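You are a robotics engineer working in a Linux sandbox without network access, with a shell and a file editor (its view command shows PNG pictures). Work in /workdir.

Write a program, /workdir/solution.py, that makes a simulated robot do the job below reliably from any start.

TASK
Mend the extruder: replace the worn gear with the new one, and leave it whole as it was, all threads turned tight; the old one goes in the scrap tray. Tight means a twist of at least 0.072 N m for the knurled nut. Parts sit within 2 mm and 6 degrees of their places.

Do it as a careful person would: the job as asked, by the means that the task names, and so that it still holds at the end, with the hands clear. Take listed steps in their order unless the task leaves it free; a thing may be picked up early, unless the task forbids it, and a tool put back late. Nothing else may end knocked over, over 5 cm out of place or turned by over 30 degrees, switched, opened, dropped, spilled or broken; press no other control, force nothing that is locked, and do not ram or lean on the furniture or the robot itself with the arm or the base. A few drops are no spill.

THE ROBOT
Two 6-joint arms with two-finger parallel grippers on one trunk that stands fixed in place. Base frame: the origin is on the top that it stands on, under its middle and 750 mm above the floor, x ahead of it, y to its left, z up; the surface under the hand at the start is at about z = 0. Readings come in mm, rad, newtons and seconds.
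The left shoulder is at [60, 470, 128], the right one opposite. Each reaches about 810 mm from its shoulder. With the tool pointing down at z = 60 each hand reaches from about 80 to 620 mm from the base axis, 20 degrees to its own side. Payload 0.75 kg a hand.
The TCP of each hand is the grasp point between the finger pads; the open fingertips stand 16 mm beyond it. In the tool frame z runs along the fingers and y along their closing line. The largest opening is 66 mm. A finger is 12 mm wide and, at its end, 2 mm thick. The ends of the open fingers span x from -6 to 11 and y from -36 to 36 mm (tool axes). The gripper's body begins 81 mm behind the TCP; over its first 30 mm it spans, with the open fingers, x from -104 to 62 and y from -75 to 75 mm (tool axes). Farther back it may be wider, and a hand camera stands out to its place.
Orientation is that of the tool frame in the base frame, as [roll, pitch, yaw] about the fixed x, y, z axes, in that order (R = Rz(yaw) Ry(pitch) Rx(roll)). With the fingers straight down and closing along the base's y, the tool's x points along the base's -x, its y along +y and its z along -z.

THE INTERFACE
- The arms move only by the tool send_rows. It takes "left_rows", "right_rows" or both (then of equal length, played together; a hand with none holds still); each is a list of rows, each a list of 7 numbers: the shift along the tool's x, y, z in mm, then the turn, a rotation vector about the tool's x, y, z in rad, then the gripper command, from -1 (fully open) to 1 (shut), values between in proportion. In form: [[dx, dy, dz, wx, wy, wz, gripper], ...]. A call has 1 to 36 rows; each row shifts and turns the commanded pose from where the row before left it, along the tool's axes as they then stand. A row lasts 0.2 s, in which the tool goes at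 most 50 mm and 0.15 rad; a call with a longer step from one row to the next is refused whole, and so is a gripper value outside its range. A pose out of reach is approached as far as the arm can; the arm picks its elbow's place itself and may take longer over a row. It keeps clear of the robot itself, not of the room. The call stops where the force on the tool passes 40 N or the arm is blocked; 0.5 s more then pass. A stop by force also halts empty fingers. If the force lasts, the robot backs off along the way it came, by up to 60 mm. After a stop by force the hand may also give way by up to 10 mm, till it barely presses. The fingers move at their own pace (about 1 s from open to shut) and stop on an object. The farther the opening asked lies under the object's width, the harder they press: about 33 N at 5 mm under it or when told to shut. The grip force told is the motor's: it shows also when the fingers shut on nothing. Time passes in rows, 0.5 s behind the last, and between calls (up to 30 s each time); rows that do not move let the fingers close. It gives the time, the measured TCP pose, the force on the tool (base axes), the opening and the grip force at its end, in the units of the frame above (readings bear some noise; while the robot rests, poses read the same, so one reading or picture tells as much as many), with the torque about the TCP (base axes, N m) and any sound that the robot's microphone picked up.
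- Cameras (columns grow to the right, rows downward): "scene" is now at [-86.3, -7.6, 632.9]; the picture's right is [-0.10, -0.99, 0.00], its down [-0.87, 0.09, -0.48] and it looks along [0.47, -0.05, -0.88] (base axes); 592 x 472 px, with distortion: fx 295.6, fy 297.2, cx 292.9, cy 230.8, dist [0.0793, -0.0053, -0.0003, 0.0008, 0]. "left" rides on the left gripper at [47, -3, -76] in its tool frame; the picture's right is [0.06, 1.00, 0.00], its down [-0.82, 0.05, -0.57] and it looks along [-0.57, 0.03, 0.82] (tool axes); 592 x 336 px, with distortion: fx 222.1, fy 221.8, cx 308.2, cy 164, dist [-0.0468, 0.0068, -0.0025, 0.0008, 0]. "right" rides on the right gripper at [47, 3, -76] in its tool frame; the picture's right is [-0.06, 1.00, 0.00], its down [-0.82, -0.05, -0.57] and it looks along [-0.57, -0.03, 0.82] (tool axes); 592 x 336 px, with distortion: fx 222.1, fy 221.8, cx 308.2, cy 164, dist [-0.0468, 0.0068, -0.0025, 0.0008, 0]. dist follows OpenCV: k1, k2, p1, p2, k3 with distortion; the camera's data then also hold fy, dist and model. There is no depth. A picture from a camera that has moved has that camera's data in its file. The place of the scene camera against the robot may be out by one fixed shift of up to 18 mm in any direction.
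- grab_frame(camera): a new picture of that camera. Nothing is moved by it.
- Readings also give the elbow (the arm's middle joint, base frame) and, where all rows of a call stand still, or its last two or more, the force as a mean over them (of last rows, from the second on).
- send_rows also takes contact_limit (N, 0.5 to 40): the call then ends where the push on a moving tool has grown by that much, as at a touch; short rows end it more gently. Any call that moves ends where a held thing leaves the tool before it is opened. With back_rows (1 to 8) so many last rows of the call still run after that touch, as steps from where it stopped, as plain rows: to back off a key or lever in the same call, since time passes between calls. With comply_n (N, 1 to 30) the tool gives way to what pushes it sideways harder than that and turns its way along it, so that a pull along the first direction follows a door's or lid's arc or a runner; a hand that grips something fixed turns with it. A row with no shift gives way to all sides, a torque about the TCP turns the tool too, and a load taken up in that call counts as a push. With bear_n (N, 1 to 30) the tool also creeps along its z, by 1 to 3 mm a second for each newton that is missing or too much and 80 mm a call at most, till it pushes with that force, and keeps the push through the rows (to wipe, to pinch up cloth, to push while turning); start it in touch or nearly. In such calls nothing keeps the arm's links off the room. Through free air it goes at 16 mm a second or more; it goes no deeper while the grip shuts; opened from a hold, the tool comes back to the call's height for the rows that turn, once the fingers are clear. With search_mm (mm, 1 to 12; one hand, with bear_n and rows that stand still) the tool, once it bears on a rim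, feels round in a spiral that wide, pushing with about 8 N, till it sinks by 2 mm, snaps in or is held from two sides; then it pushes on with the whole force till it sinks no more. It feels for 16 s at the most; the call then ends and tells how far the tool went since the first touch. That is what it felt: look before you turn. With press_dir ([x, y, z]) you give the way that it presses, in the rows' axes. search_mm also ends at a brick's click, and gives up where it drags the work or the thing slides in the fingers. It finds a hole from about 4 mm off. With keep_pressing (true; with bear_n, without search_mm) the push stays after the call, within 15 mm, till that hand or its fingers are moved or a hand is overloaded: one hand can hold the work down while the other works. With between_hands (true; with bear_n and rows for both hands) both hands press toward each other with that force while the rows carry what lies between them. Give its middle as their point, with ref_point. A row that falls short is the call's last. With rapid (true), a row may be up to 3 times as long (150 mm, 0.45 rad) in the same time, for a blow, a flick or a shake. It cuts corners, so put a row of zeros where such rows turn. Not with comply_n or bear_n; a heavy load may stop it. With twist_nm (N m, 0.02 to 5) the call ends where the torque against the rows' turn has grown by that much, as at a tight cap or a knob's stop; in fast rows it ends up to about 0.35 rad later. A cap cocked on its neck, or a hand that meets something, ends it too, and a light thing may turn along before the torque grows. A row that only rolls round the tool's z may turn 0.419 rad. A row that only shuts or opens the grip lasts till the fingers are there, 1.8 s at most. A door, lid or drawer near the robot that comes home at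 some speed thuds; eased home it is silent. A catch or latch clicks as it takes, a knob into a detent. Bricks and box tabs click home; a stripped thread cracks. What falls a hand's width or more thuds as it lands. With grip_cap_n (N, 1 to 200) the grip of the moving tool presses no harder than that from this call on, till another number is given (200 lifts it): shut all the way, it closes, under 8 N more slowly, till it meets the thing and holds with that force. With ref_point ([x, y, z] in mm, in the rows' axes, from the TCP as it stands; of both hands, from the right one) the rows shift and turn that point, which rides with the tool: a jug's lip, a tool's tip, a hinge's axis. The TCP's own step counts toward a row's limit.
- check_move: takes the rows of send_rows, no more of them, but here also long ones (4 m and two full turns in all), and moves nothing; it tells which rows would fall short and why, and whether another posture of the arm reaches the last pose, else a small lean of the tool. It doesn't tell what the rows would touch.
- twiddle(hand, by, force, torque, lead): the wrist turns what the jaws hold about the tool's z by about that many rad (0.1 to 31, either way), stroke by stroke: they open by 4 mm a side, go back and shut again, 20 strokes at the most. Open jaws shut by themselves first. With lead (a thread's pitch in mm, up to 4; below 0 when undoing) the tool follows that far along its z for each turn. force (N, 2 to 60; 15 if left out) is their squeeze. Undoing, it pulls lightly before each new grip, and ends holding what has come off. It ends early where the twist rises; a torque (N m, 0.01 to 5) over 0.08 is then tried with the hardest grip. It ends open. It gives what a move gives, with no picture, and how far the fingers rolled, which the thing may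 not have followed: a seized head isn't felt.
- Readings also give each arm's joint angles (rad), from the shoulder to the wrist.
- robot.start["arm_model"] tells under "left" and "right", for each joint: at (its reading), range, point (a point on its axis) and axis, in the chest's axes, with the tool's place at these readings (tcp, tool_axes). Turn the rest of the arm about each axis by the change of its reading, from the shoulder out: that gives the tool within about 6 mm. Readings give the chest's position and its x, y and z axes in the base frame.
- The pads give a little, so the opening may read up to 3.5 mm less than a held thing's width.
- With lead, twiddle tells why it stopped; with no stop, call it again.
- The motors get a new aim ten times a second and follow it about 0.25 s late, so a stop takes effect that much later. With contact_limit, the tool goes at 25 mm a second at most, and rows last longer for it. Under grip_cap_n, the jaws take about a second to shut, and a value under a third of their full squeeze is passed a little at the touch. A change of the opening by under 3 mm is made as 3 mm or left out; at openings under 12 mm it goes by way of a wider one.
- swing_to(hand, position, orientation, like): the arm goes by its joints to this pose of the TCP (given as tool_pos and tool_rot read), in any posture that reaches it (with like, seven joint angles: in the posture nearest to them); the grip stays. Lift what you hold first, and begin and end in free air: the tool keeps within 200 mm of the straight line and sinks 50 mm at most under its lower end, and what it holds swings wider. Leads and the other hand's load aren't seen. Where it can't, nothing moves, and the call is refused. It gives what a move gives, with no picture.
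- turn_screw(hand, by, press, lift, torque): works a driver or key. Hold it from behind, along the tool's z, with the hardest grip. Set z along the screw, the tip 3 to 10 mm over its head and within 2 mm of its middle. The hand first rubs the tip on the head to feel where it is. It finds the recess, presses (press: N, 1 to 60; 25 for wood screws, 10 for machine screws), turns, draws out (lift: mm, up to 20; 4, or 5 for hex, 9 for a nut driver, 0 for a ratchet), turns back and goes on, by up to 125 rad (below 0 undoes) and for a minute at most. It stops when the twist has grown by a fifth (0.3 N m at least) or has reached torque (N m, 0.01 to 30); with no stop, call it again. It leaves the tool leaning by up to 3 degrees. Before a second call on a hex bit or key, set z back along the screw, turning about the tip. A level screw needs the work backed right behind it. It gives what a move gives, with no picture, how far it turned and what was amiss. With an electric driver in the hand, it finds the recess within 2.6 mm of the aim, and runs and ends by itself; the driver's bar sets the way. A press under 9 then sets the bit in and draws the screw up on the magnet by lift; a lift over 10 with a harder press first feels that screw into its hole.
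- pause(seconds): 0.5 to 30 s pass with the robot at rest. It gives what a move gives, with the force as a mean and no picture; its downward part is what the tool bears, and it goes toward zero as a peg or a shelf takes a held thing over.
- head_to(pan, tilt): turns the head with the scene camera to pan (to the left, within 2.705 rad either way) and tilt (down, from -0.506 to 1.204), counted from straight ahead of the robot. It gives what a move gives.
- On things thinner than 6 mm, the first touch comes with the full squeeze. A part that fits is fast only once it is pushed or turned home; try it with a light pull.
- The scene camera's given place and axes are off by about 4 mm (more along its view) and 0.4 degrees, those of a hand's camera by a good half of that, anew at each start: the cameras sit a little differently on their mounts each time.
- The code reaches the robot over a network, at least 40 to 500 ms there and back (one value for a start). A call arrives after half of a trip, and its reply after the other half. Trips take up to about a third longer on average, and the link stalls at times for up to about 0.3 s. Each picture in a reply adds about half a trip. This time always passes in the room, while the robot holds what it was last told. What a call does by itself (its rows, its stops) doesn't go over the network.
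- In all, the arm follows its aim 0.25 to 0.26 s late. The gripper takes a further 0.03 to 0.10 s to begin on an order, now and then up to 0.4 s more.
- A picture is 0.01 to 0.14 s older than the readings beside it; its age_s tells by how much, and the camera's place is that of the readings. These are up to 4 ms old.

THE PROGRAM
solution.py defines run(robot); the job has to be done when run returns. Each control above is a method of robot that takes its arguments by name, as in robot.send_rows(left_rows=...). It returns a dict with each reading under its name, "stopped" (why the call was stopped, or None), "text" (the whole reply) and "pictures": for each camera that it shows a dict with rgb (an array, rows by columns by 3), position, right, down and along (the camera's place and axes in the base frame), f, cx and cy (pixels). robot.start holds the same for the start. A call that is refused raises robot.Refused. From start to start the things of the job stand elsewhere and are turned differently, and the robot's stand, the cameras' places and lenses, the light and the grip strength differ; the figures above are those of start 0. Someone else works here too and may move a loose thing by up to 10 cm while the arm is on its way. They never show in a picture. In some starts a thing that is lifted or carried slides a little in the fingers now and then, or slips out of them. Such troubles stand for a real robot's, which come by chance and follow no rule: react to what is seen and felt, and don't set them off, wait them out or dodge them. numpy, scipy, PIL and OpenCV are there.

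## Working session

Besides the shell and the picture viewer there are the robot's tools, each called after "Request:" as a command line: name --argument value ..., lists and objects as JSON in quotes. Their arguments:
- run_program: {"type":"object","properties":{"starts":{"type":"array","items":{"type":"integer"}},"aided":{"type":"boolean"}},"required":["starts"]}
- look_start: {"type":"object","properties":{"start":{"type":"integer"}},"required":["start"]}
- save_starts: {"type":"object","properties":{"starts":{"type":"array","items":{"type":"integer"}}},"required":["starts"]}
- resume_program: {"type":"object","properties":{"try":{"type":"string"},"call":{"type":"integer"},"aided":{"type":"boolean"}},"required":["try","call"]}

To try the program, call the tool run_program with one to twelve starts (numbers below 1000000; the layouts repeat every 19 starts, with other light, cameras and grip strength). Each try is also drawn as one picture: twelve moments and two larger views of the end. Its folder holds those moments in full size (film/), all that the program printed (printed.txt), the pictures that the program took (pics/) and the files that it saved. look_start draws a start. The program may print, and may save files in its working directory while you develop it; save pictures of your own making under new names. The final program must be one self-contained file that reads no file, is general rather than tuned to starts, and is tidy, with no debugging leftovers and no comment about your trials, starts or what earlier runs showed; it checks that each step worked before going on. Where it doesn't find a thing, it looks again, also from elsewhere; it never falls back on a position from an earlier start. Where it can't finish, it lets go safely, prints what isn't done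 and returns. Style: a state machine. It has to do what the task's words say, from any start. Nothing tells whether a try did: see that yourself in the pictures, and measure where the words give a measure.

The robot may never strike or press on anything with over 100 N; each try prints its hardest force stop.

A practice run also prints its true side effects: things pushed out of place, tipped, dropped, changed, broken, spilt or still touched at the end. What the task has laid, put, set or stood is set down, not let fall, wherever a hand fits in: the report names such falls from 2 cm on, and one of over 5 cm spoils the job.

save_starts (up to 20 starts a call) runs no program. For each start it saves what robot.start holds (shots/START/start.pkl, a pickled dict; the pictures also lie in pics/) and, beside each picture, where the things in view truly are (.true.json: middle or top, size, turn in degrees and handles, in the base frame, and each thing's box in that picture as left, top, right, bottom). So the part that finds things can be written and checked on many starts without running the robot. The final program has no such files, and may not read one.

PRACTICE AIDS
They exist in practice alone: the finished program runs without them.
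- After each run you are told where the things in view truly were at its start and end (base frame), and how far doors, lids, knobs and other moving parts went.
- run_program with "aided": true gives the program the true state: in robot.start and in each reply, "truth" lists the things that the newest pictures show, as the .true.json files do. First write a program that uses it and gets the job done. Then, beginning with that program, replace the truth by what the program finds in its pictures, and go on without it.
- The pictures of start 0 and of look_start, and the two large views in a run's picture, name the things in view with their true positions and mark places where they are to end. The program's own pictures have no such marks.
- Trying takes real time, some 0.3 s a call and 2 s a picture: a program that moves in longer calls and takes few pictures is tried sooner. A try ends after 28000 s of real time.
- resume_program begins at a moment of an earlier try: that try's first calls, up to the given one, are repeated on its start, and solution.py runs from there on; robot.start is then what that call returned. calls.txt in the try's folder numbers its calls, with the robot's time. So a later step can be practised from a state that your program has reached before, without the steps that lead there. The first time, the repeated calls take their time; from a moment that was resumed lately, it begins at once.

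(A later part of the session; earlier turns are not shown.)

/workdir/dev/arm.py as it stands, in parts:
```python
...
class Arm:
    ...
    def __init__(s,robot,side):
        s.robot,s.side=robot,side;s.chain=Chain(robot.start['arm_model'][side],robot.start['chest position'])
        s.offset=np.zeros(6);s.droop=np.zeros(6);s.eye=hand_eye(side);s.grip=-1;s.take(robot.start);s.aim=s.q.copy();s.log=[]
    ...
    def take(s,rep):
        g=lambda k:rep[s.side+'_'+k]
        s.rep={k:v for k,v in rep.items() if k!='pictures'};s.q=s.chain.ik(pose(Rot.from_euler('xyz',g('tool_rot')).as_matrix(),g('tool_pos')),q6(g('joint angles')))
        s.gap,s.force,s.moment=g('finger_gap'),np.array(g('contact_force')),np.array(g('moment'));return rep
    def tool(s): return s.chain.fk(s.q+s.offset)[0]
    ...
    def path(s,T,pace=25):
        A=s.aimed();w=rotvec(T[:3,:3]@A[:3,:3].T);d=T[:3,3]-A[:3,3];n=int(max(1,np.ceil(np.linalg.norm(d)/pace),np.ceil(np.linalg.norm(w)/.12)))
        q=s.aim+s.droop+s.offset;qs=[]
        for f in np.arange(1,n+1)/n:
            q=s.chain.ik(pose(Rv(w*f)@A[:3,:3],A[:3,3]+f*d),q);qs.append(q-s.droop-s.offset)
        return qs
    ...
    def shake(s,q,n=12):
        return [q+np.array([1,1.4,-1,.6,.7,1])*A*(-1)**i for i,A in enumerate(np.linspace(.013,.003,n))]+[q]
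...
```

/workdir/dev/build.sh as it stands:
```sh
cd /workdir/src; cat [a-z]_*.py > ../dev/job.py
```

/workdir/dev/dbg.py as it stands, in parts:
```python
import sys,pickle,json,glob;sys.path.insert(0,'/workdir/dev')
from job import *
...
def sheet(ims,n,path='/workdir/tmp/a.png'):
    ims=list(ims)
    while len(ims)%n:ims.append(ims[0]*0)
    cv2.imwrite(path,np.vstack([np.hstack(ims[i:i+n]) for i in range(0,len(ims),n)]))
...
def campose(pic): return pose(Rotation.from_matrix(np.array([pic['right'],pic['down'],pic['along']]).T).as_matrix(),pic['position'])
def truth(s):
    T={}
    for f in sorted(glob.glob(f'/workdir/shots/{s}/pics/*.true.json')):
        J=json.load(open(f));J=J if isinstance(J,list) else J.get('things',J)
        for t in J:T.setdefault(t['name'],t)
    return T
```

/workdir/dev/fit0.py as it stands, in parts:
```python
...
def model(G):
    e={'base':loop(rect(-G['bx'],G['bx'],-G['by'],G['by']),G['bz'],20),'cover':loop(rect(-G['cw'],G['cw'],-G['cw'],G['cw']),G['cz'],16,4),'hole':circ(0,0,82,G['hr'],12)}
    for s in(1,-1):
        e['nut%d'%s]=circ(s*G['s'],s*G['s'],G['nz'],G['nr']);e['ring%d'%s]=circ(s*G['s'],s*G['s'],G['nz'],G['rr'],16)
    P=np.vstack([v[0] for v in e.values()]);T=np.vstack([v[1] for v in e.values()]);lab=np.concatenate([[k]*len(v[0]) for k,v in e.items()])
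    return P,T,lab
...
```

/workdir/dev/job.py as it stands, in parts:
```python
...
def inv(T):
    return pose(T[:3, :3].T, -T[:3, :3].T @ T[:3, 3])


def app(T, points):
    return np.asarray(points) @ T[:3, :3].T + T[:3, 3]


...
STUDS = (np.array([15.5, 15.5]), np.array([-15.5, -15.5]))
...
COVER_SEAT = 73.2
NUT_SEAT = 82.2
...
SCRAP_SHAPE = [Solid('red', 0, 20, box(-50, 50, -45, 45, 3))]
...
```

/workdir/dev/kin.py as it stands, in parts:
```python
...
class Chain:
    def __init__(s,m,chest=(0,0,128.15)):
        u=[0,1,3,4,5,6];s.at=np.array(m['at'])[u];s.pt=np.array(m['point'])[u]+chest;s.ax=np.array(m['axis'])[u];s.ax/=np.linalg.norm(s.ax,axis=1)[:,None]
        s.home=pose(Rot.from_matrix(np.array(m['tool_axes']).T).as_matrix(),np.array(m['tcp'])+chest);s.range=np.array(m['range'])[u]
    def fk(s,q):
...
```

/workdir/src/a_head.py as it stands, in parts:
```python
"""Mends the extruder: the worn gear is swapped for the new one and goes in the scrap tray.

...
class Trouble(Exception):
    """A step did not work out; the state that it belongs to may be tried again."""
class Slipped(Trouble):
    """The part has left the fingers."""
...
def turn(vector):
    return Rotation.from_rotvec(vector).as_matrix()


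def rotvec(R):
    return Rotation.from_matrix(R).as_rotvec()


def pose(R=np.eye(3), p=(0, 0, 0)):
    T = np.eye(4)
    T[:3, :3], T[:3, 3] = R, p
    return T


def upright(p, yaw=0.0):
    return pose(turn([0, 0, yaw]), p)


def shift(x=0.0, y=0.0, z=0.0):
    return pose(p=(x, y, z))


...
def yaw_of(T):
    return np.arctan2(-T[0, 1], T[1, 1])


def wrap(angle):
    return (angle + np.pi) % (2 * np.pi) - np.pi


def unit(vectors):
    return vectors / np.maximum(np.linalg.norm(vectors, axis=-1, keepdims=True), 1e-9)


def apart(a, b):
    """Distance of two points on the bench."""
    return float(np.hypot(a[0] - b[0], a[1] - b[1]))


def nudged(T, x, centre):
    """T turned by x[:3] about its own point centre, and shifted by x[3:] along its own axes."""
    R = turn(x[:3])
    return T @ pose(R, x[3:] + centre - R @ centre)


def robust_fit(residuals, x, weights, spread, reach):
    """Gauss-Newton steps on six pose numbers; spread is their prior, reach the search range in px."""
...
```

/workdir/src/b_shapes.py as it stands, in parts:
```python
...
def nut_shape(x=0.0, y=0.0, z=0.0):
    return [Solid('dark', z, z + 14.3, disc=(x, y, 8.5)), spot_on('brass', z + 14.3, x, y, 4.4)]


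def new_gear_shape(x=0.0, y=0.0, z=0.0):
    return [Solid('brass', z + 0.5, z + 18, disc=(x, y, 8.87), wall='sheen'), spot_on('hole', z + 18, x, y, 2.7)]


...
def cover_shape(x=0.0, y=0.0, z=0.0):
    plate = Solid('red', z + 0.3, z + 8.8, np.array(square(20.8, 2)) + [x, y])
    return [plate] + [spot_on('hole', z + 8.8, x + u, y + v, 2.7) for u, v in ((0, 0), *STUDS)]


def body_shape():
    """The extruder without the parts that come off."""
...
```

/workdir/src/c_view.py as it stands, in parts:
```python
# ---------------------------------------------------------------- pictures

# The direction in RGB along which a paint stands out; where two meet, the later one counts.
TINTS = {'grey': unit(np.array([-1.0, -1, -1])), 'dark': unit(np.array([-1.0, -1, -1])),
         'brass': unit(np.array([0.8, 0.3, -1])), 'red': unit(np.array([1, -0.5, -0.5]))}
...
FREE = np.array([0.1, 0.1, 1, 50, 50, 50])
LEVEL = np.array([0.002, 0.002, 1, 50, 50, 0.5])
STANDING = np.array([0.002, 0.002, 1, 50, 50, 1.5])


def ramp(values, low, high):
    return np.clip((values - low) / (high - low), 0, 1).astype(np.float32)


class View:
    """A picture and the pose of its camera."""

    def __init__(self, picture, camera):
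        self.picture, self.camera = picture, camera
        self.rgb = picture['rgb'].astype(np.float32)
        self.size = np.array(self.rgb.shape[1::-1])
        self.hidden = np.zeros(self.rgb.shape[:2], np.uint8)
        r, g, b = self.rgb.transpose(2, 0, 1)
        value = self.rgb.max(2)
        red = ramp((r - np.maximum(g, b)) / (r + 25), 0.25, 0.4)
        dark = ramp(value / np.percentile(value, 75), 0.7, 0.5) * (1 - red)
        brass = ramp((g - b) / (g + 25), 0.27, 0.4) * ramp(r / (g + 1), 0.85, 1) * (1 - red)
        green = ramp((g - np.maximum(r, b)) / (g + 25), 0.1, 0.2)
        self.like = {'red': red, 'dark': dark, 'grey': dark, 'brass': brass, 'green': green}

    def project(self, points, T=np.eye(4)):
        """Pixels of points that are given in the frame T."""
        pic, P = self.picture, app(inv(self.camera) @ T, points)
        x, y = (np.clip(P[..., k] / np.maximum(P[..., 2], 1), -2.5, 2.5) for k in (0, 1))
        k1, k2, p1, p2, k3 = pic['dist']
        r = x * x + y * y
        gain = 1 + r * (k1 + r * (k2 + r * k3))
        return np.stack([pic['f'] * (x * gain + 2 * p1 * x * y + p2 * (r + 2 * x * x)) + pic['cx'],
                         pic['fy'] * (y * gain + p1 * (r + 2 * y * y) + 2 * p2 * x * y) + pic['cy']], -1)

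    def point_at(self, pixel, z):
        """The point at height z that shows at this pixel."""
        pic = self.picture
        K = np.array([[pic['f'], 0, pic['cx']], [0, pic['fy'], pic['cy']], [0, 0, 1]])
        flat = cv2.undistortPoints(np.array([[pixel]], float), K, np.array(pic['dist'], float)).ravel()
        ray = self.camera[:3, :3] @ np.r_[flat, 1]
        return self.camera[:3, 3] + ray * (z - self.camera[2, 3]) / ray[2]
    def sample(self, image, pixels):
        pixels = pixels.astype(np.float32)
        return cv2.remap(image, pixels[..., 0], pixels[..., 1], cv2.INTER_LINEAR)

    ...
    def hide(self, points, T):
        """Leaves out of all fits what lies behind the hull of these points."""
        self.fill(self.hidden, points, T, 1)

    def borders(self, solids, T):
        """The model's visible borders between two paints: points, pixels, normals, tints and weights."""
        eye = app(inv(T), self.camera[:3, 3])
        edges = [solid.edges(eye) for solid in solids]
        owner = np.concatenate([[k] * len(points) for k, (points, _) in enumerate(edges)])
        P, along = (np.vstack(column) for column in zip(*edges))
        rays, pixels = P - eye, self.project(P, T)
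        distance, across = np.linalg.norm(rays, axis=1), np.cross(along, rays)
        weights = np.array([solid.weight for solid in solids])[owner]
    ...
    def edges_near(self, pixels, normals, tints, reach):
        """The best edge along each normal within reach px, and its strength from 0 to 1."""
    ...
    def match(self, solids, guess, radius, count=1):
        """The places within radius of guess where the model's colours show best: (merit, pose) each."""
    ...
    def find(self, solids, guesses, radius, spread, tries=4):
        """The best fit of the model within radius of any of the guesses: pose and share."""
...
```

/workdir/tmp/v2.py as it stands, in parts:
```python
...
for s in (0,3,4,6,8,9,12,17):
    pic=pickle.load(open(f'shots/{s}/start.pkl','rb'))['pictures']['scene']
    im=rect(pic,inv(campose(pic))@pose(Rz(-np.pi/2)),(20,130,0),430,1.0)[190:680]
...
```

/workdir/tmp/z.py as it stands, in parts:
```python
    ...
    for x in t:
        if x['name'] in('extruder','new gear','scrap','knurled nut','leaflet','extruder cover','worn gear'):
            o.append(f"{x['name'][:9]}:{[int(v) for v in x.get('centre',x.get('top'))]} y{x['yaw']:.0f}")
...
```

```bash
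cd /workdir/src; python3 - <<'E'
s=open('c_view.py').read()
old=s[s.index('class View:'):s.index('    def project(')]
new='''class View:
    """A picture and the pose of its camera; balance is the gain on each colour that makes the bench grey."""

    def __init__(self, picture, camera, balance=None):
        self.picture, self.camera = picture, camera
        self.size = np.array(picture['rgb'].shape[1::-1])
        self.hidden = np.zeros(picture['rgb'].shape[:2], np.uint8)
        self.balance = self.bench_balance() if balance is None else balance
        self.rgb = np.float32(picture['rgb'] * self.balance)
        r, g, b = self.rgb.transpose(2, 0, 1)
        value = self.rgb.max(2)
        red = ramp((r - np.maximum(g, b)) / (r + 25), 0.2, 0.35)
        dark = ramp(value / np.percentile(value, 75), 0.7, 0.5) * (1 - red)
        brass = ramp((g - b) / (g + 25), 0.1, 0.22) * ramp(r / (g + 1), 0.88, 0.97) * (1 - red)
        green = ramp((g - np.maximum(r, b)) / (g + 25), 0.08, 0.16)
        self.like = {'red': red, 'dark': dark, 'grey': dark, 'brass': brass, 'green': green}

    def bench_balance(self):
        colours = self.sample(self.picture['rgb'], self.project(bench_grid(10))).reshape(-1, 3)
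        value = colours.max(1)
        pale = colours[(value > 70) & (colours.min(1) > 0.6 * value)]
        bench = np.median(pale, 0) if len(pale) > 50 else np.ones(3)
        return bench[1] / bench

'''
s=s.replace(old,new).replace('''class View:''','''def bench_grid(step, z=0.0):
    """Points all over the open part of the bench."""
    x, y = np.mgrid[BENCH_FRONT:BACK_ROW:step, -BENCH_SIDE:BENCH_SIDE:step]
    return np.stack([x, y, z + 0 * x], -1).astype(float)


class View:''').replace('''# The direction in RGB''','''# The open part of the bench lies between its front edge, the row of equipment and the arms' feet.
BENCH_FRONT, BACK_ROW, BENCH_SIDE = -60, 300, 370

# The direction in RGB''')
open('c_view.py','w').write(s)
E
sh /workdir/dev/build.sh; cd /workdir; export OMP_NUM_THREADS=1; cat > tmp/v.py <<'E'
import sys;sys.path.insert(0,'/workdir/dev')
from dbg import *
S=body_shape()+cover_shape(z=COVER_SEAT)+nut_shape(*STUDS[0],NUT_SEAT)+nut_shape(*STUDS[1],NUT_SEAT)
ims=[]
for s in range(19):
    pic=pickle.load(open(f'shots/{s}/start.pkl','rb'))['pictures']['scene'];v=View(pic,campose(pic));T=truth(s)
    e=np.array(T['extruder']['centre'])*[1,1,0];c=np.array(T['scrap']['top'])*[1,1,0];g=np.array(T['new gear']['centre'])-[0,0,9]
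    C,sc2=v.find(SCRAP_SHAPE,[upright(c,a) for a in np.radians(np.arange(0,180,10))],40,np.array([.002,.002,1,50,50,20]))
    dz=C[2,3];v.camera=shift(z=-dz)@v.camera;C=shift(z=-dz)@C
    E,sc=v.find(S,[upright(e,a) for a in np.radians(np.arange(0,360,10))],40,LEVEL)
    d=E[:3,3]-e
    m=v.match(new_gear_shape(),upright(g),100,2)
    print(s,round(dz,1),d,round(np.degrees(wrap(yaw_of(E)-np.radians(T['extruder']['yaw']))),1),round(sc,2),'|',C[:3,3]-c-d,round(sc2,2),'|',m[0][1][:3,3]-g-d,round(m[0][0],2),round(m[1][0],2))
    if s in(0,3,11,16):ims.append(np.uint8(255*np.dstack([np.maximum(v.like['green'],0),v.like['brass'],v.like['red']])*.8+50*v.like['dark'][...,None]))
sheet(ims,2)
E
python3 tmp/v.py
```

```text
0 -2.9 [14.56 -3.01  0.26] -0.0 0.88 | [ 0.9  10.68 -0.26] 1.0 | [ 9.77  8.46 -0.26] 0.28 0.15
1 -16.3 [  7.84 -13.54   0.15] -0.5 0.73 | [-0.08 15.43 -0.15] 1.0 | [ 6.35 12.48 -0.15] 0.4 0.19
2 -14.9 [  5.78 -17.27   0.15] -0.6 0.76 | [-2.43 13.45 -0.15] 1.0 | [ 6.15 10.03 -0.15] 0.41 0.15
3 1.8 [-8.09 -1.73  0.15] -0.8 0.81 | [-0.85 13.08 -0.15] 1.0 | [ 5.27 12.09 -0.15] 0.36 0.07
4 -8.1 [6.36 8.01 0.22] 0.7 0.95 | [ 2.09 14.75 -0.22] 0.99 | [ 9.12  9.7  -0.22] 0.44 0.14
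5 -21.2 [ 10.7  -19.66   0.12] 0.5 0.84 | [-0.38 12.91 -0.12] 1.0 | [ 9.21 10.04 -0.12] 0.29 0.1
6 -0.9 [-9.01  3.83  0.16] -0.2 0.81 | [ 4.82  9.94 -0.16] 1.0 | [14.78  6.37 -0.16] 0.18 0.12
7 -8.9 [23.05  0.87  0.19] 0.3 0.87 | [ 5.43  9.96 -0.19] 1.0 | [13.04  6.98 -0.19] 0.43 0.29
8 -5.9 [ 13.65 -12.36   0.08] 0.0 0.95 | [-1.27 15.98 -0.08] 1.0 | [ 7.24 15.9  -0.08] 0.22 0.08
9 -3.6 [13.48  2.17  0.04] 0.1 0.9 | [ 1.31  6.19 -0.04] 0.99 | [10.86  3.69 -0.04] 0.43 0.21
10 -7.5 [23.91 -9.64  0.15] 0.7 0.94 | [-0.62 16.55 -0.15] 1.0 | [ 5.63 10.82 -0.15] 0.43 0.09
11 -9.8 [ 6.75 -7.28  0.13] -1.1 0.77 | [ 0.06 13.11 -0.13] 1.0 | [ 6.82  8.3  -0.13] 0.26 0.1
12 -8.9 [25.45  1.48  0.1 ] -0.5 0.82 | [-1.37 11.16 -0.1 ] 1.0 | [ 8.77  7.38 -0.1 ] 0.37 0.09
13 -7.2 [19.89 -5.43  0.13] 0.0 0.8 | [ 6.94 13.09 -0.13] 1.0 | [12.73  7.21 -0.13] 0.28 0.11
14 -1.0 [14.52 -3.47  0.18] -1.1 0.77 | [ 5.49 12.71 -0.18] 1.0 | [ 5.87  3.88 -0.18] 0.37 0.19
15 -12.2 [ 3.55 -0.25 -0.01] -0.1 0.9 | [-3.14 12.58  0.01] 0.99 | [ 6.89 10.71  0.01] 0.36 0.06
16 -5.7 [ 16.05 -10.2    0.11] 0.1 0.91 | [-0.14 12.59 -0.11] 1.0 | [ 9.6   7.23 -0.11] 0.19 0.09
17 -9.3 [ 13.37 -18.03   0.12] -0.5 0.87 | [ 2.12 14.1  -0.12] 1.0 | [10.22 12.03 -0.12] 0.32 0.13
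18 -7.9 [  9.81 -12.3    0.18] -0.5 0.84 | [-0.54 12.36 -0.18] 0.99 | [-0.29  7.21 -0.18] 0.52 0.28
```

View /workdir/tmp/a.png

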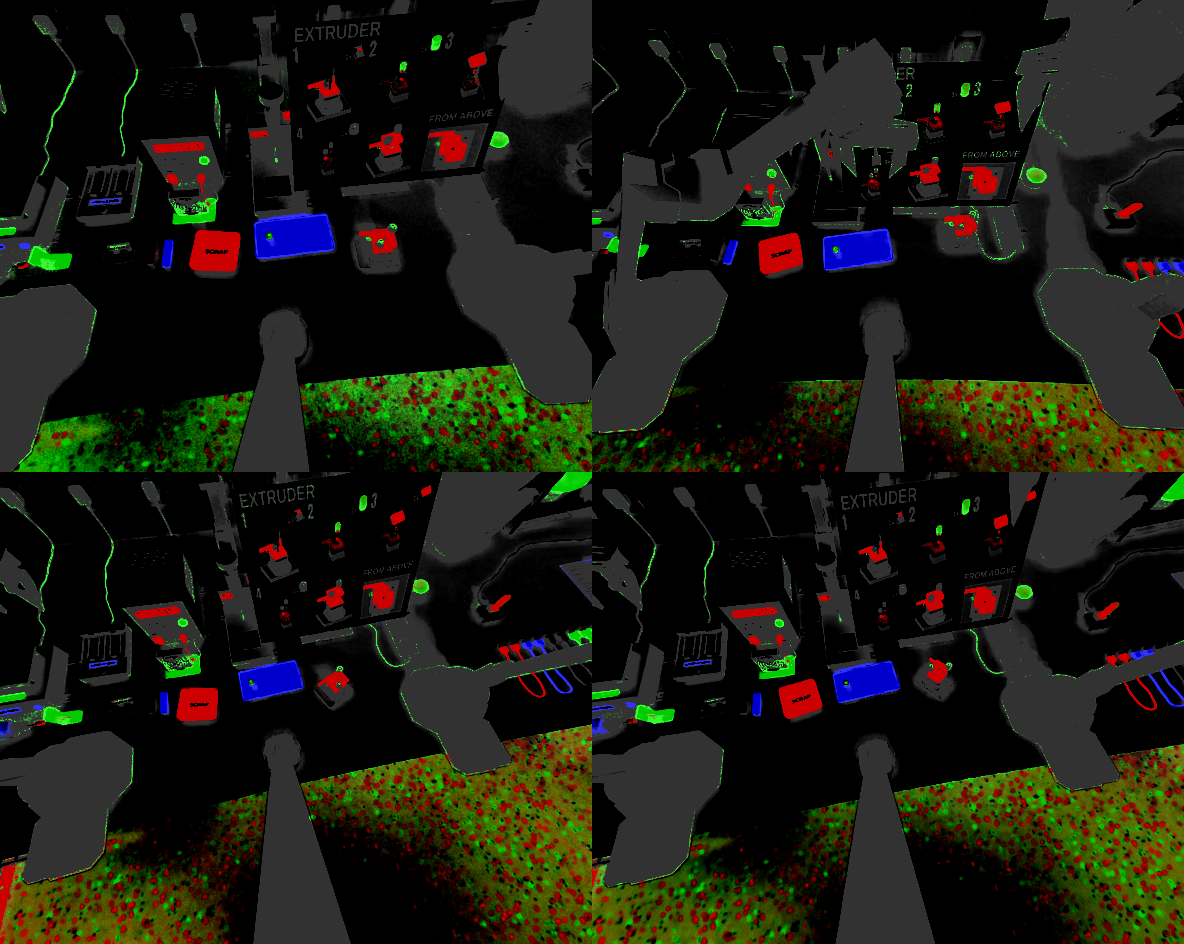

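```bash
cd /workdir/src; python3 - <<'E'
s=open('c_view.py').read()
s=s.replace('''LEVEL = np.array([0.002, 0.002, 1, 50, 50, 0.5])
STANDING = np.array([0.002, 0.002, 1, 50, 50, 1.5])
''','''LEVEL = np.array([0.004, 0.004, 1, 50, 50, 0.6])
STANDING = np.array([0.003, 0.003, 1, 50, 50, 2.0])
''')
s=s.replace('''    def borders(self''','''    def patches(self, paint, z, smallest, largest):
        """Middles of the patches of a paint at height z over the open bench, the largest first; areas in mm^2."""
        grid = bench_grid(2, z)
        seen = self.sample(self.like[paint] * (1 - self.hidden), self.project(grid))
        seen = cv2.morphologyEx(np.uint8(seen > 0.35), cv2.MORPH_CLOSE, np.ones((3, 3), np.uint8))
        count, labels, stats, _ = cv2.connectedComponentsWithStats(seen)
        areas = 4 * stats[:, cv2.CC_STAT_AREA]
        return [grid[labels == k].mean(0) * [1, 1, 0] for k in sorted(range(1, count), key=lambda k: -areas[k])
                if smallest < areas[k] < largest]

    def free_room(self):
        """Points on the bench, how far the bare bench or tray floor runs on round each, and which are on the tray."""
        grid = bench_grid(2)
        pixels = self.project(grid)
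        shade = np.log(cv2.GaussianBlur(self.sample(self.rgb, pixels), (0, 0), 1) + 20)
        rough = np.hypot(*np.gradient(shade, axis=(0, 1))).max(2)
        other = self.like['red'] + self.like['brass'] + self.hidden
        bare = (rough < 0.045) & (self.sample(other, pixels) < 0.5) & (shade.max(2) > np.median(shade.max(2)) - 0.6)
        room = 2 * cv2.distanceTransform(np.pad(np.uint8(bare), 1), cv2.DIST_L2, 5)[1:-1, 1:-1]
        return grid, room, self.sample(self.like['green'], pixels) > 0.5

    def borders(self''')
open('c_view.py','w').write(s)
E
cat > d_arm.py <<'E'
# ---------------------------------------------------------------- the arms

JOINTS = [0, 1, 3, 4, 5, 6]                         # the six that move, among the seven readings
SHAKE = np.array([1, 1.4, -1, 0.6, 0.7, 1])         # in proportion to each joint's friction band
WRIST_RANGE = 2.95
REACH = 560                                         # from the shoulder's axis, with the fingers down
MAST = np.array([15, 0])
GRIP_FORCE = 25
CRUISE = 135                                        # a TCP height at which a held part clears the extruder

# A finger's outline as its hand's camera sees it, from the root over the tip; y counts from the pad.
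FINGER = np.array([[17.87, 24.7, -34.5], [8.6, 0.23, 16], [-1.37, -0.1, 15.07], [-27.15, 7.1, -54.2]])
FINGER_HULL = np.array([[9.5, -1, 18], [-4, -1, 18], [-31, -1, -60], [20, -1, -55], [9.5, 3, 18], [20, 40, -55]])

# The gripper's body is a cross of rail, bracket and camera: its corners in the tool frame.
BODY = np.array([[-104, -20, -81], [-104, 20, -81], [-30, 75, -81], [30, 75, -81], [62, 20, -65], [62, -20, -65],
                 [30, -75, -81], [-30, -75, -81]])


def hand(p, heading):
    """The tool pointing down at p, with its camera looking along the heading."""
    return pose(turn([0, 0, heading]) @ np.diag([-1.0, 1, -1]), p)


class Chain:
    """The kinematics of an arm."""

    def __init__(self, model, chest):
        self.zero = np.array(model['at'])[JOINTS]
        self.points = np.array(model['point'])[JOINTS] + chest
        self.axes = unit(np.array(model['axis'])[JOINTS])
        self.home = pose(turn(rotvec(np.array(model['tool_axes']).T)), np.array(model['tcp']) + chest)

    def links(self, q):
        T, points, axes = np.eye(4), [], []
        for point, axis, R in zip(self.points, self.axes, turn(self.axes * (q - self.zero)[:, None])):
            points.append(app(T, point))
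            axes.append(T[:3, :3] @ axis)
            T = T @ pose(R, point - R @ point)
        return T @ self.home, np.array(points), np.array(axes)

    def tool(self, q):
        return self.links(q)[0]

    def solve(self, target, q):
        for _ in range(40):
            T, points, axes = self.links(q)
            error = np.r_[target[:3, 3] - T[:3, 3], 200 * rotvec(target[:3, :3] @ T[:3, :3].T)]
            if np.abs(error).max() < 1e-3:
                return q
            J = np.c_[np.cross(axes, T[:3, 3] - points), 200 * axes].T
            step = np.linalg.solve(J.T @ J + np.eye(6), J.T @ error)
            q = q + step * min(1, 0.5 / np.abs(step).max())
        raise Trouble('a pose is out of reach')


class Arm:
    """An arm with its hand and camera.

    The true joint angles are the readings plus offset, which a survey finds. The joints come to
    rest droop away from their aim, and they stick: fine moves are therefore made with a shake.
    """

    def __init__(self, robot, side):
        self.robot, self.side = robot, side
        self.sign = 1 if side == 'left' else -1
        self.chain = Chain(robot.start['arm_model'][side], robot.start['chest position'])
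        self.shoulder = self.chain.points[0]
        self.offset, self.droop = np.zeros(6), np.zeros(6)
        mount = turn(np.radians([-26.89, -28.51, 90.23]))
        if side == 'left':
            mount = np.diag([1, -1, 1]) @ mount @ np.diag([-1, 1, 1])
        self.eye = pose(mount, [47, -2.8 * self.sign, -76.1])
        self.balance, self.surveyed = None, False
        self.command, self.part, self.hold = -1.0, None, None
        self.read(robot.start)
        self.aim = self.q.copy()

    def read(self, reply):
        def value(name):
            return reply[f'{self.side}_{name}']

        reading = pose(Rotation.from_euler('xyz', value('tool_rot')).as_matrix(), value('tool_pos'))
        self.q = self.chain.solve(reading, np.array(value('joint angles'))[JOINTS])
        self.gap, self.force, self.moment = value('finger_gap'), np.array(value('contact_force')), value('moment')[2]

    def tool(self):
        return self.chain.tool(self.q + self.offset)

    def aimed(self):
        return self.chain.tool(self.aim + self.droop + self.offset)

    # ---- room

    def bearing(self, p):
        return np.arctan2(p[1] - self.shoulder[1], p[0] - self.shoulder[0])

    def unwound(self, T):
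        """The tool's heading, counted on from the one at which the wrist is in the middle of its range."""
        middle = self.bearing(T[:3, 3])
        return middle + wrap(yaw_of(T) - middle)

    def reaches(self, p):
        return 170 < apart(p, self.shoulder) < REACH

    def room(self, T):
        """How far the gripper's body stays from the back row, the mast, the arm's own foot and the wrist's stops."""
        corners = app(T, BODY)
        back = (BACK_ROW + 0.58 * np.maximum(corners[:, 2] - 85, 0) - corners[:, 0]).min()
        outline = np.float32(corners[:, :2])
        posts = [-cv2.pointPolygonTest(outline, (float(post[0]), float(post[1])), True) - radius
                 for post, radius in ((MAST, 32), (self.shoulder, 80))]
        wrist = 300 * (WRIST_RANGE - abs(self.unwound(T) - self.bearing(T[:3, 3])))
        return min(back, wrist, *posts)

    def best(self, poses):
        """Of some tool poses the one with ample room that takes the least turning."""
        now = self.unwound(self.aimed())
        return max(poses, key=lambda T: min(self.room(T), 35) - 2 * abs(self.unwound(T) - now))

    def facing(self, p):
        """The tool pointing down at p, in the best heading."""
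        return self.best([hand(p, heading) for heading in np.arange(24) * np.pi / 12])

    def sweep(self, p):
        """The lowest heading of the half turn at p that has the most room."""
        middle = self.bearing(p)
        return max(middle + np.linspace(-WRIST_RANGE, WRIST_RANGE - np.pi, 19),
                   key=lambda low: min(35, *(self.room(hand(p, low + a)) for a in np.linspace(0, np.pi, 13)))
                   - abs(low + np.pi / 2 - middle))

    # ---- moves

    def send(self, rows, **options):
        rows = [[float(value) for value in row] for row in rows]
        reply = self.robot.send_rows(**{f'{self.side}_rows': rows}, **options)
        self.read(reply)
        self.command = rows[-1][6]
        if reply['stopped']:
            self.aim = self.q - self.droop
        return reply['stopped']

    def play(self, aims):
        """Goes through these joint aims, a row for each."""
        for first in range(0, len(aims), 36):
            poses = [self.chain.tool(aim) for aim in (self.aim, *aims[first:first + 36])]
            steps = [inv(a) @ b for a, b in zip(poses, poses[1:])]
            self.aim = aims[first:first + 36][-1]
            stopped = self.send([[*step[:3, 3], *rotvec(step[:3, :3]), self.command] for step in steps])
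            if self.part and stopped:
                self.read(self.robot.pause(seconds=1))
            if self.part and self.gap < self.part.width - 7:
                raise Slipped(f'the {self.part.name} has slipped out')
            if stopped:
                raise Trouble(f'the {self.side} arm was stopped: {stopped}')

    def poses(self, start, target, pace):
        """Tool poses on the straight way, with the heading turned the way that the wrist can go."""
        a, b = self.unwound(start), self.unwound(target)
        lean = turn([0, 0, -a]) @ start[:3, :3]
        tip = rotvec(turn([0, 0, -b]) @ target[:3, :3] @ lean.T)
        way = target[:3, 3] - start[:3, 3]
        count = int(np.ceil(max(np.linalg.norm(way) / pace, np.hypot(b - a, np.linalg.norm(tip)) / 0.13, 1)))
        return [pose(turn([0, 0, a + f * (b - a)]) @ turn(f * tip) @ lean, start[:3, 3] + f * way)
                for f in np.arange(1, count + 1) / count]

    def line(self, *targets, pace=30):
        """The joint aims that lead straight to each target in turn."""
        start, q, aims = self.aimed(), self.aim + self.droop + self.offset, []
        for target in targets:
            for T in self.poses(start, target, pace):
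                q = self.chain.solve(T, q)
                aims.append(q - self.droop - self.offset)
            start = target
        return aims

    def route(self, target):
        """The joint aims that lead to the target over everything on the bench."""
        start = self.aimed()
        if apart(start[:3, 3], target[:3, 3]) < 15 and abs(self.unwound(start) - self.unwound(target)) < 0.2:
            return self.line(target)
        up, over = (shift(z=max(CRUISE - T[2, 3], 0)) @ T for T in (start, target))
        hub = np.array([170, 230 * self.sign, CRUISE + 20])
        ways = [[up, over], [up, hand(hub, yaw_of(up)), hand(hub, yaw_of(over)), over]]

        def room(way):
            return min(10, *(self.room(T) for a, b in zip(way, way[1:]) for T in self.poses(a, b, 30)))

        return self.line(*max(ways, key=room), target)

    def go(self, *targets, pace=30):
        self.play(self.line(*targets, pace=pace))

    def travel(self, target):
        self.play(self.route(target))

    def rise(self, z):
        T = self.aimed()
        self.go(shift(z=max(z - T[2, 3], 0)) @ T, pace=15)

    @staticmethod
    def calmed(aim, rows=12):
        """Aims that shake the joints less and less, so that they come to rest in the middle of their friction."""
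        return [aim + SHAKE * size * (-1) ** k for k, size in enumerate(np.linspace(0.013, 0.003, rows))] + [aim]

    def settle(self, target, within=0.5, pace=10):
        """Brings the fingertips to within so many mm of the target, as a rule."""
        for attempt in range(8):
            aims = self.line(target, pace=pace)
            self.play(aims + self.calmed(aims[-1]))
            self.droop += (self.q - self.aim - self.droop) * (0.6 if attempt else 1)
            error = app(self.tool(), [0, 0, 14]) - app(target, [0, 0, 14])
            if np.hypot(*error[:2]) < within * (1 + attempt / 8) and abs(error[2]) < 2 * within:
                return
        if np.linalg.norm(error) > 3:
            raise Trouble(f'the {self.side} hand does not get to its place')

    def creep(self, dz, pace=1.5, rest=6):
        """Goes up or down on a true line, shaking all the way. Returns how far the hand is left above its aim."""
        aims = self.line(shift(z=dz) @ self.aimed(), pace=pace)
        shaken = [aim + SHAKE * 0.009 * (-1) ** (len(aims) - k) for k, aim in enumerate(aims)]
        self.play(shaken + [aims[-1] + SHAKE * size * (-1) ** k for k, size in enumerate(np.linspace(0.009, 0.003, rest))]
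                  + aims[-1:])
        return self.tool()[2, 3] - self.aimed()[2, 3]

    def roll(self, angle, dz=0.0, pace=0.4, before=(), **options):
        """Turns the tool about its axis, clockwise from above, and shifts it up by dz. True if that was stopped."""
        count = int(np.ceil(abs(angle) / pace))
        rows = [[0, 0, 0, 0, 0, 0, command] for command in before]
        command = before[-1] if before else self.command
        rows += [[0, 0, -dz, 0, 0, 0, command]] * bool(dz) + [[0, 0, 0, 0, 0, angle / count, command]] * count
        goal = self.chain.tool(self.aim) @ upright([0, 0, -dz], angle)
        self.aim = self.chain.solve(goal, self.aim + [0, 0, 0, 0, 0, angle])
        return self.send(rows, **options)

    # ---- fingers

    @staticmethod
    def opening(gap):
        return float(np.clip(1 - gap / 33, -1, 1))

    def open(self, gap):
        self.part = None
        self.send([[0, 0, 0, 0, 0, 0, self.opening(gap)]])

    def shut(self, width, force=GRIP_FORCE):
        self.send([[0, 0, 0, 0, 0, 0, 1]], grip_cap_n=force)
        if self.gap > width + 0.5:
            self.read(self.robot.pause(seconds=1))
        if not width - 4.5 < self.gap < width + 2:
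            raise Trouble(f'the fingers shut to {self.gap:.1f} mm, not {width:.0f} mm')

    # ---- camera

    def look(self):
        self.read(self.robot.pause(seconds=0.5))
        view = View(self.robot.grab_frame(camera=self.side)['pictures'][self.side], self.tool() @ self.eye, self.balance)
        view.q, view.gap = self.q, self.gap
        for side in (1, -1):
            view.hide((FINGER_HULL + [0, self.gap / 2, 0]) * [1, side, 1], self.tool())
        return view

    def fit_eye(self, views):
        """Finds how the camera sits on the hand from the fingers' outlines."""
        def outline(gap):
            spans = np.linspace(0.35, 0.96, 30), np.linspace(0.25, 0.75, 8), np.linspace(0.03, 0.85, 40)
            edges = [((a + f[:, None] * (b - a) + [0, gap / 2, 0]) * [1, side, 1],
                      np.tile(unit(b - a) * [side, 1, side], (len(f), 1)))
                     for side in (1, -1) for a, b, f in zip(FINGER, FINGER[1:], spans)]
            return (np.vstack(column) for column in zip(*edges))

        def pixels(view, P, x):
            return view.project(P, view.camera @ inv(nudged(self.eye, x, np.zeros(3))))

        x = np.zeros(6)
        for reach in (12, 10, 8, 6, 4, 3, 2, 2):
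            sets, weights = [], []
            for view in views:
                P, along = outline(view.gap)
                at = pixels(view, P, x)
                normals = unit(pixels(view, P + 0.1 * along, x) - at)[:, ::-1] * [1, -1]
                seen, strength = view.edges_near(at, normals, np.tile(TINTS['dark'], (len(P), 1)), reach)
                sets.append((view, P, seen, normals))
                weights.append((strength > 0.9) * 0.45 / len(views))

            def residuals(x):
                return np.concatenate([((pixels(view, P, x) - seen) * n).sum(1) for view, P, seen, n in sets])

            x = robust_fit(residuals, x, np.concatenate(weights), np.array([0.005] * 3 + [3, 3, 2.5]), reach)
        self.eye = nudged(self.eye, x, np.zeros(3))

    def fit_offsets(self, sightings, top, yaw):
        """Finds the joints' offsets from (view, pose) pairs of one thing that stands at this yaw. Returns its pose."""
        seen = [(view.q, inv(view.camera) @ T) for view, T in sightings]

        def unknowns(x):
            return upright(x[6:9], x[9]), nudged(self.eye, x[10:], np.zeros(3))

        def residuals(x):
            T, eye = unknowns(x)
            errors = [inv(M) @ inv(self.chain.tool(q + x[:6]) @ eye) @ T for q, M in seen]
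            misfit = [np.r_[(app(D, top) - top) / [0.3, 0.3, 0.5], rotvec(D[:3, :3]) / 0.004] for D in errors]
            return np.r_[np.ravel(misfit), x[:6] / np.radians([2, 0.7, 0.7, 4, 4, 4]), x[8] / 1.5,
                         wrap(x[9] - yaw) / 0.01, x[10:13] / 0.002, x[13:] / 0.25]

        last = sightings[-1][1]
        start = np.r_[self.offset, last[:2, 3], 0, yaw_of(last), np.zeros(6)]
        result = least_squares(residuals, start, x_scale='jac', loss='soft_l1')
        if np.median(np.abs(result.fun)) > 1.5:
            raise Trouble(f'the views of the {self.side} hand do not agree')
        self.offset, self.surveyed = result.x[:6], True
        T, self.eye = unknowns(result.x)
        return T


E
sh /workdir/dev/build.sh; cd /workdir; export OMP_NUM_THREADS=1; cat > tmp/v.py <<'E'
import sys;sys.path.insert(0,'/workdir/dev')
from dbg import *
ims=[]
class R:pass
for s in range(19):
    R.start=pickle.load(open(f'shots/{s}/start.pkl','rb'));pic=R.start['pictures']['scene'];v=View(pic,campose(pic));T=truth(s);a=Arm(R,'right')
    e=np.array(T['extruder']['centre'])*[1,1,0];c=np.array(T['scrap']['top'])*[1,1,0];g=np.array(T['new gear']['centre'])*[1,1,0]
    E=upright(e,np.radians(T['extruder']['yaw']));o=[]
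    for st in STUDS:
        p=app(E,[*st,101]);lo=a.sweep(p);o.append((round(np.degrees(lo)),round(min(a.room(hand(p,lo+x)) for x in np.linspace(0,np.pi,13)))))
    print(s,[(p-e)[:2].round() for p in v.patches('red',80,600,3500)],[(p-c)[:2].round() for p in v.patches('red',15,5000,14000)],[(p-g)[:2].round() for p in v.patches('brass',20,50,600)],len(v.patches('dark',12,100,900)),o)
    G,room,tray=v.free_room()
    if s in(0,3,4,9,12,17):ims.append(cv2.resize(np.uint8(np.dstack([(room>0)*120+(room>40)*135,(room>0)*120+(room>30)*135,(room>0)*120+tray*100]))[::-1,::-1],None,fx=1.6,fy=1.6))
sheet(ims,3)
E
python3 tmp/v.py
```

```text
0 [array([11.,  7.])] [array([12.,  6.])] [array([ 19., 342.]), array([   7., -290.]), array([12.,  3.]), array([ -28., -251.]), array([ -19., -225.]), array([-140.,  356.]), array([-186.,  356.])] 7 [(-27, 72), (-19, 103)]
1 [array([-7.,  5.])] [array([-3., -4.])] [array([-2., -5.]), array([  57., -300.]), array([   7., -291.]), array([  -7., -411.]), array([  72., -409.])] 5 [(38, 40), (-24, 71)]
2 [array([-5., -7.])] [array([-7., -9.])] [array([  56., -412.]), array([  25., -305.]), array([ -5., -10.]), array([  33., -252.])] 4 [(-24, 74), (-22, 71)]
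3 [array([-11.,   7.])] [array([-11.,  10.])] [array([ -35., -427.]), array([-10.,   7.]), array([  66., -308.]), array([-164., -486.]), array([  61., -339.]), array([ -17., -382.])] 2 [(39, -4), (38, 27)]
4 [array([ 5., 20.])] [array([ 3., 19.])] [array([  44., -380.]), array([ 3., 16.]), array([-109., -311.]), array([-149., -276.]), array([-132., -247.]), array([-170., -389.]), array([ -15., -406.])] 5 [(-1, 62), (6, 82)]
5 [array([-5., -7.])] [array([ -4., -13.])] [array([  17., -387.]), array([  26., -293.]), array([ -2., -12.]), array([  27., -240.])] 1 [(-31, 40), (-27, 41)]
6 [array([-10.,   8.])] [array([-7., 12.])] [array([ -36., -411.]), array([-126., -260.]), array([  46., -409.]), array([-117., -209.]), array([-6.,  8.]), array([   8., -403.]), array([-235., -419.])] 8 [(-7, 60), (-77, 24)]
7 [array([12., 14.])] [array([21.,  7.])] [array([21.,  5.]), array([  18., -241.]), array([ -33., -250.]), array([-270., -290.]), array([ -44., -203.]), array([-270., -225.]), array([ 88., 184.]), array([  45., -385.])] 6 [(-20, 83), (-13, 78)]
8 [array([ 8., -4.])] [array([ 7., -1.])] [array([  26., -348.]), array([10., -4.]), array([-149.,  230.]), array([-177., -502.]), array([ -37., -426.]), array([  21., -293.]), array([  36., -390.])] 3 [(-26, 49), (-22, 58)]
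9 [array([12.,  9.])] [array([10.,  7.])] [array([  56., -395.]), array([ -63., -223.]), array([12.,  6.]), array([ -96., -183.]), array([ -81., -166.]), array([  -2., -413.]), array([-170., -407.])] 6 [(-7, 38), (-37, -3)]
10 [array([16.,  4.])] [array([17.,  3.])] [array([  23., -383.]), array([18.,  0.]), array([  72., -331.]), array([-133., -432.]), array([  31., -301.]), array([ 87., 220.]), array([-117.,  304.]), array([-153.,  303.]), array([  38., -267.])] 5 [(28, 36), (-25, 67)]
11 [array([-2.,  5.])] [array([-0.,  1.])] [array([  18., -403.]), array([ -10., -266.]), array([-180.,  315.]), array([-142., -412.]), array([-1., -1.]), array([-187., -412.]), array([65., 38.])] 4 [(-21, 81), (-13, 71)]
12 [array([17., 16.])] [array([17.,  8.])] [array([ 70., 210.]), array([  64., -330.]), array([   6., -383.]), array([19.,  8.]), array([  43., -263.]), array([  57., -377.]), array([-170.,  334.]), array([-287., -350.])] 4 [(31, 32), (-30, 50)]
13 [array([16.,  5.])] [array([16.,  3.])] [array([  43., -385.]), array([-138., -394.]), array([-136.,  341.]), array([ -72., -270.]), array([19.,  2.]), array([-113., -234.])] 9 [(-6, 86), (1, 49)]
14 [array([11.,  1.])] [array([17.,  8.])] [array([  50., -419.]), array([   9., -309.]), array([15.,  4.]), array([ 99., 178.]), array([-137., -426.]), array([  19., -260.])] 3 [(-21, 93), (-19, 88)]
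15 [array([-8., 11.])] [array([-8.,  7.])] [array([  69., -267.]), array([-6.,  7.])] 4 [(35, 10), (33, 38)]
16 [array([ 9., -3.])] [array([10., -1.])] [array([  36., -407.]), array([  16., -311.]), array([11., -4.]), array([  25., -258.]), array([ -16., -414.])] 8 [(-27, 62), (-24, 59)]
17 [array([ 7., -8.])] [array([ 8., -6.])] [array([ -42., -308.]), array([ 9., -9.]), array([ -34., -256.])] 7 [(-18, 55), (-16, 98)]
18 [array([ 6., -3.])] [array([ 3., -4.])] [array([ 3., -6.]), array([ -18., -288.]), array([ -47., -245.]), array([ -35., -228.])] 5 [(-17, 94), (-11, 51)]
```

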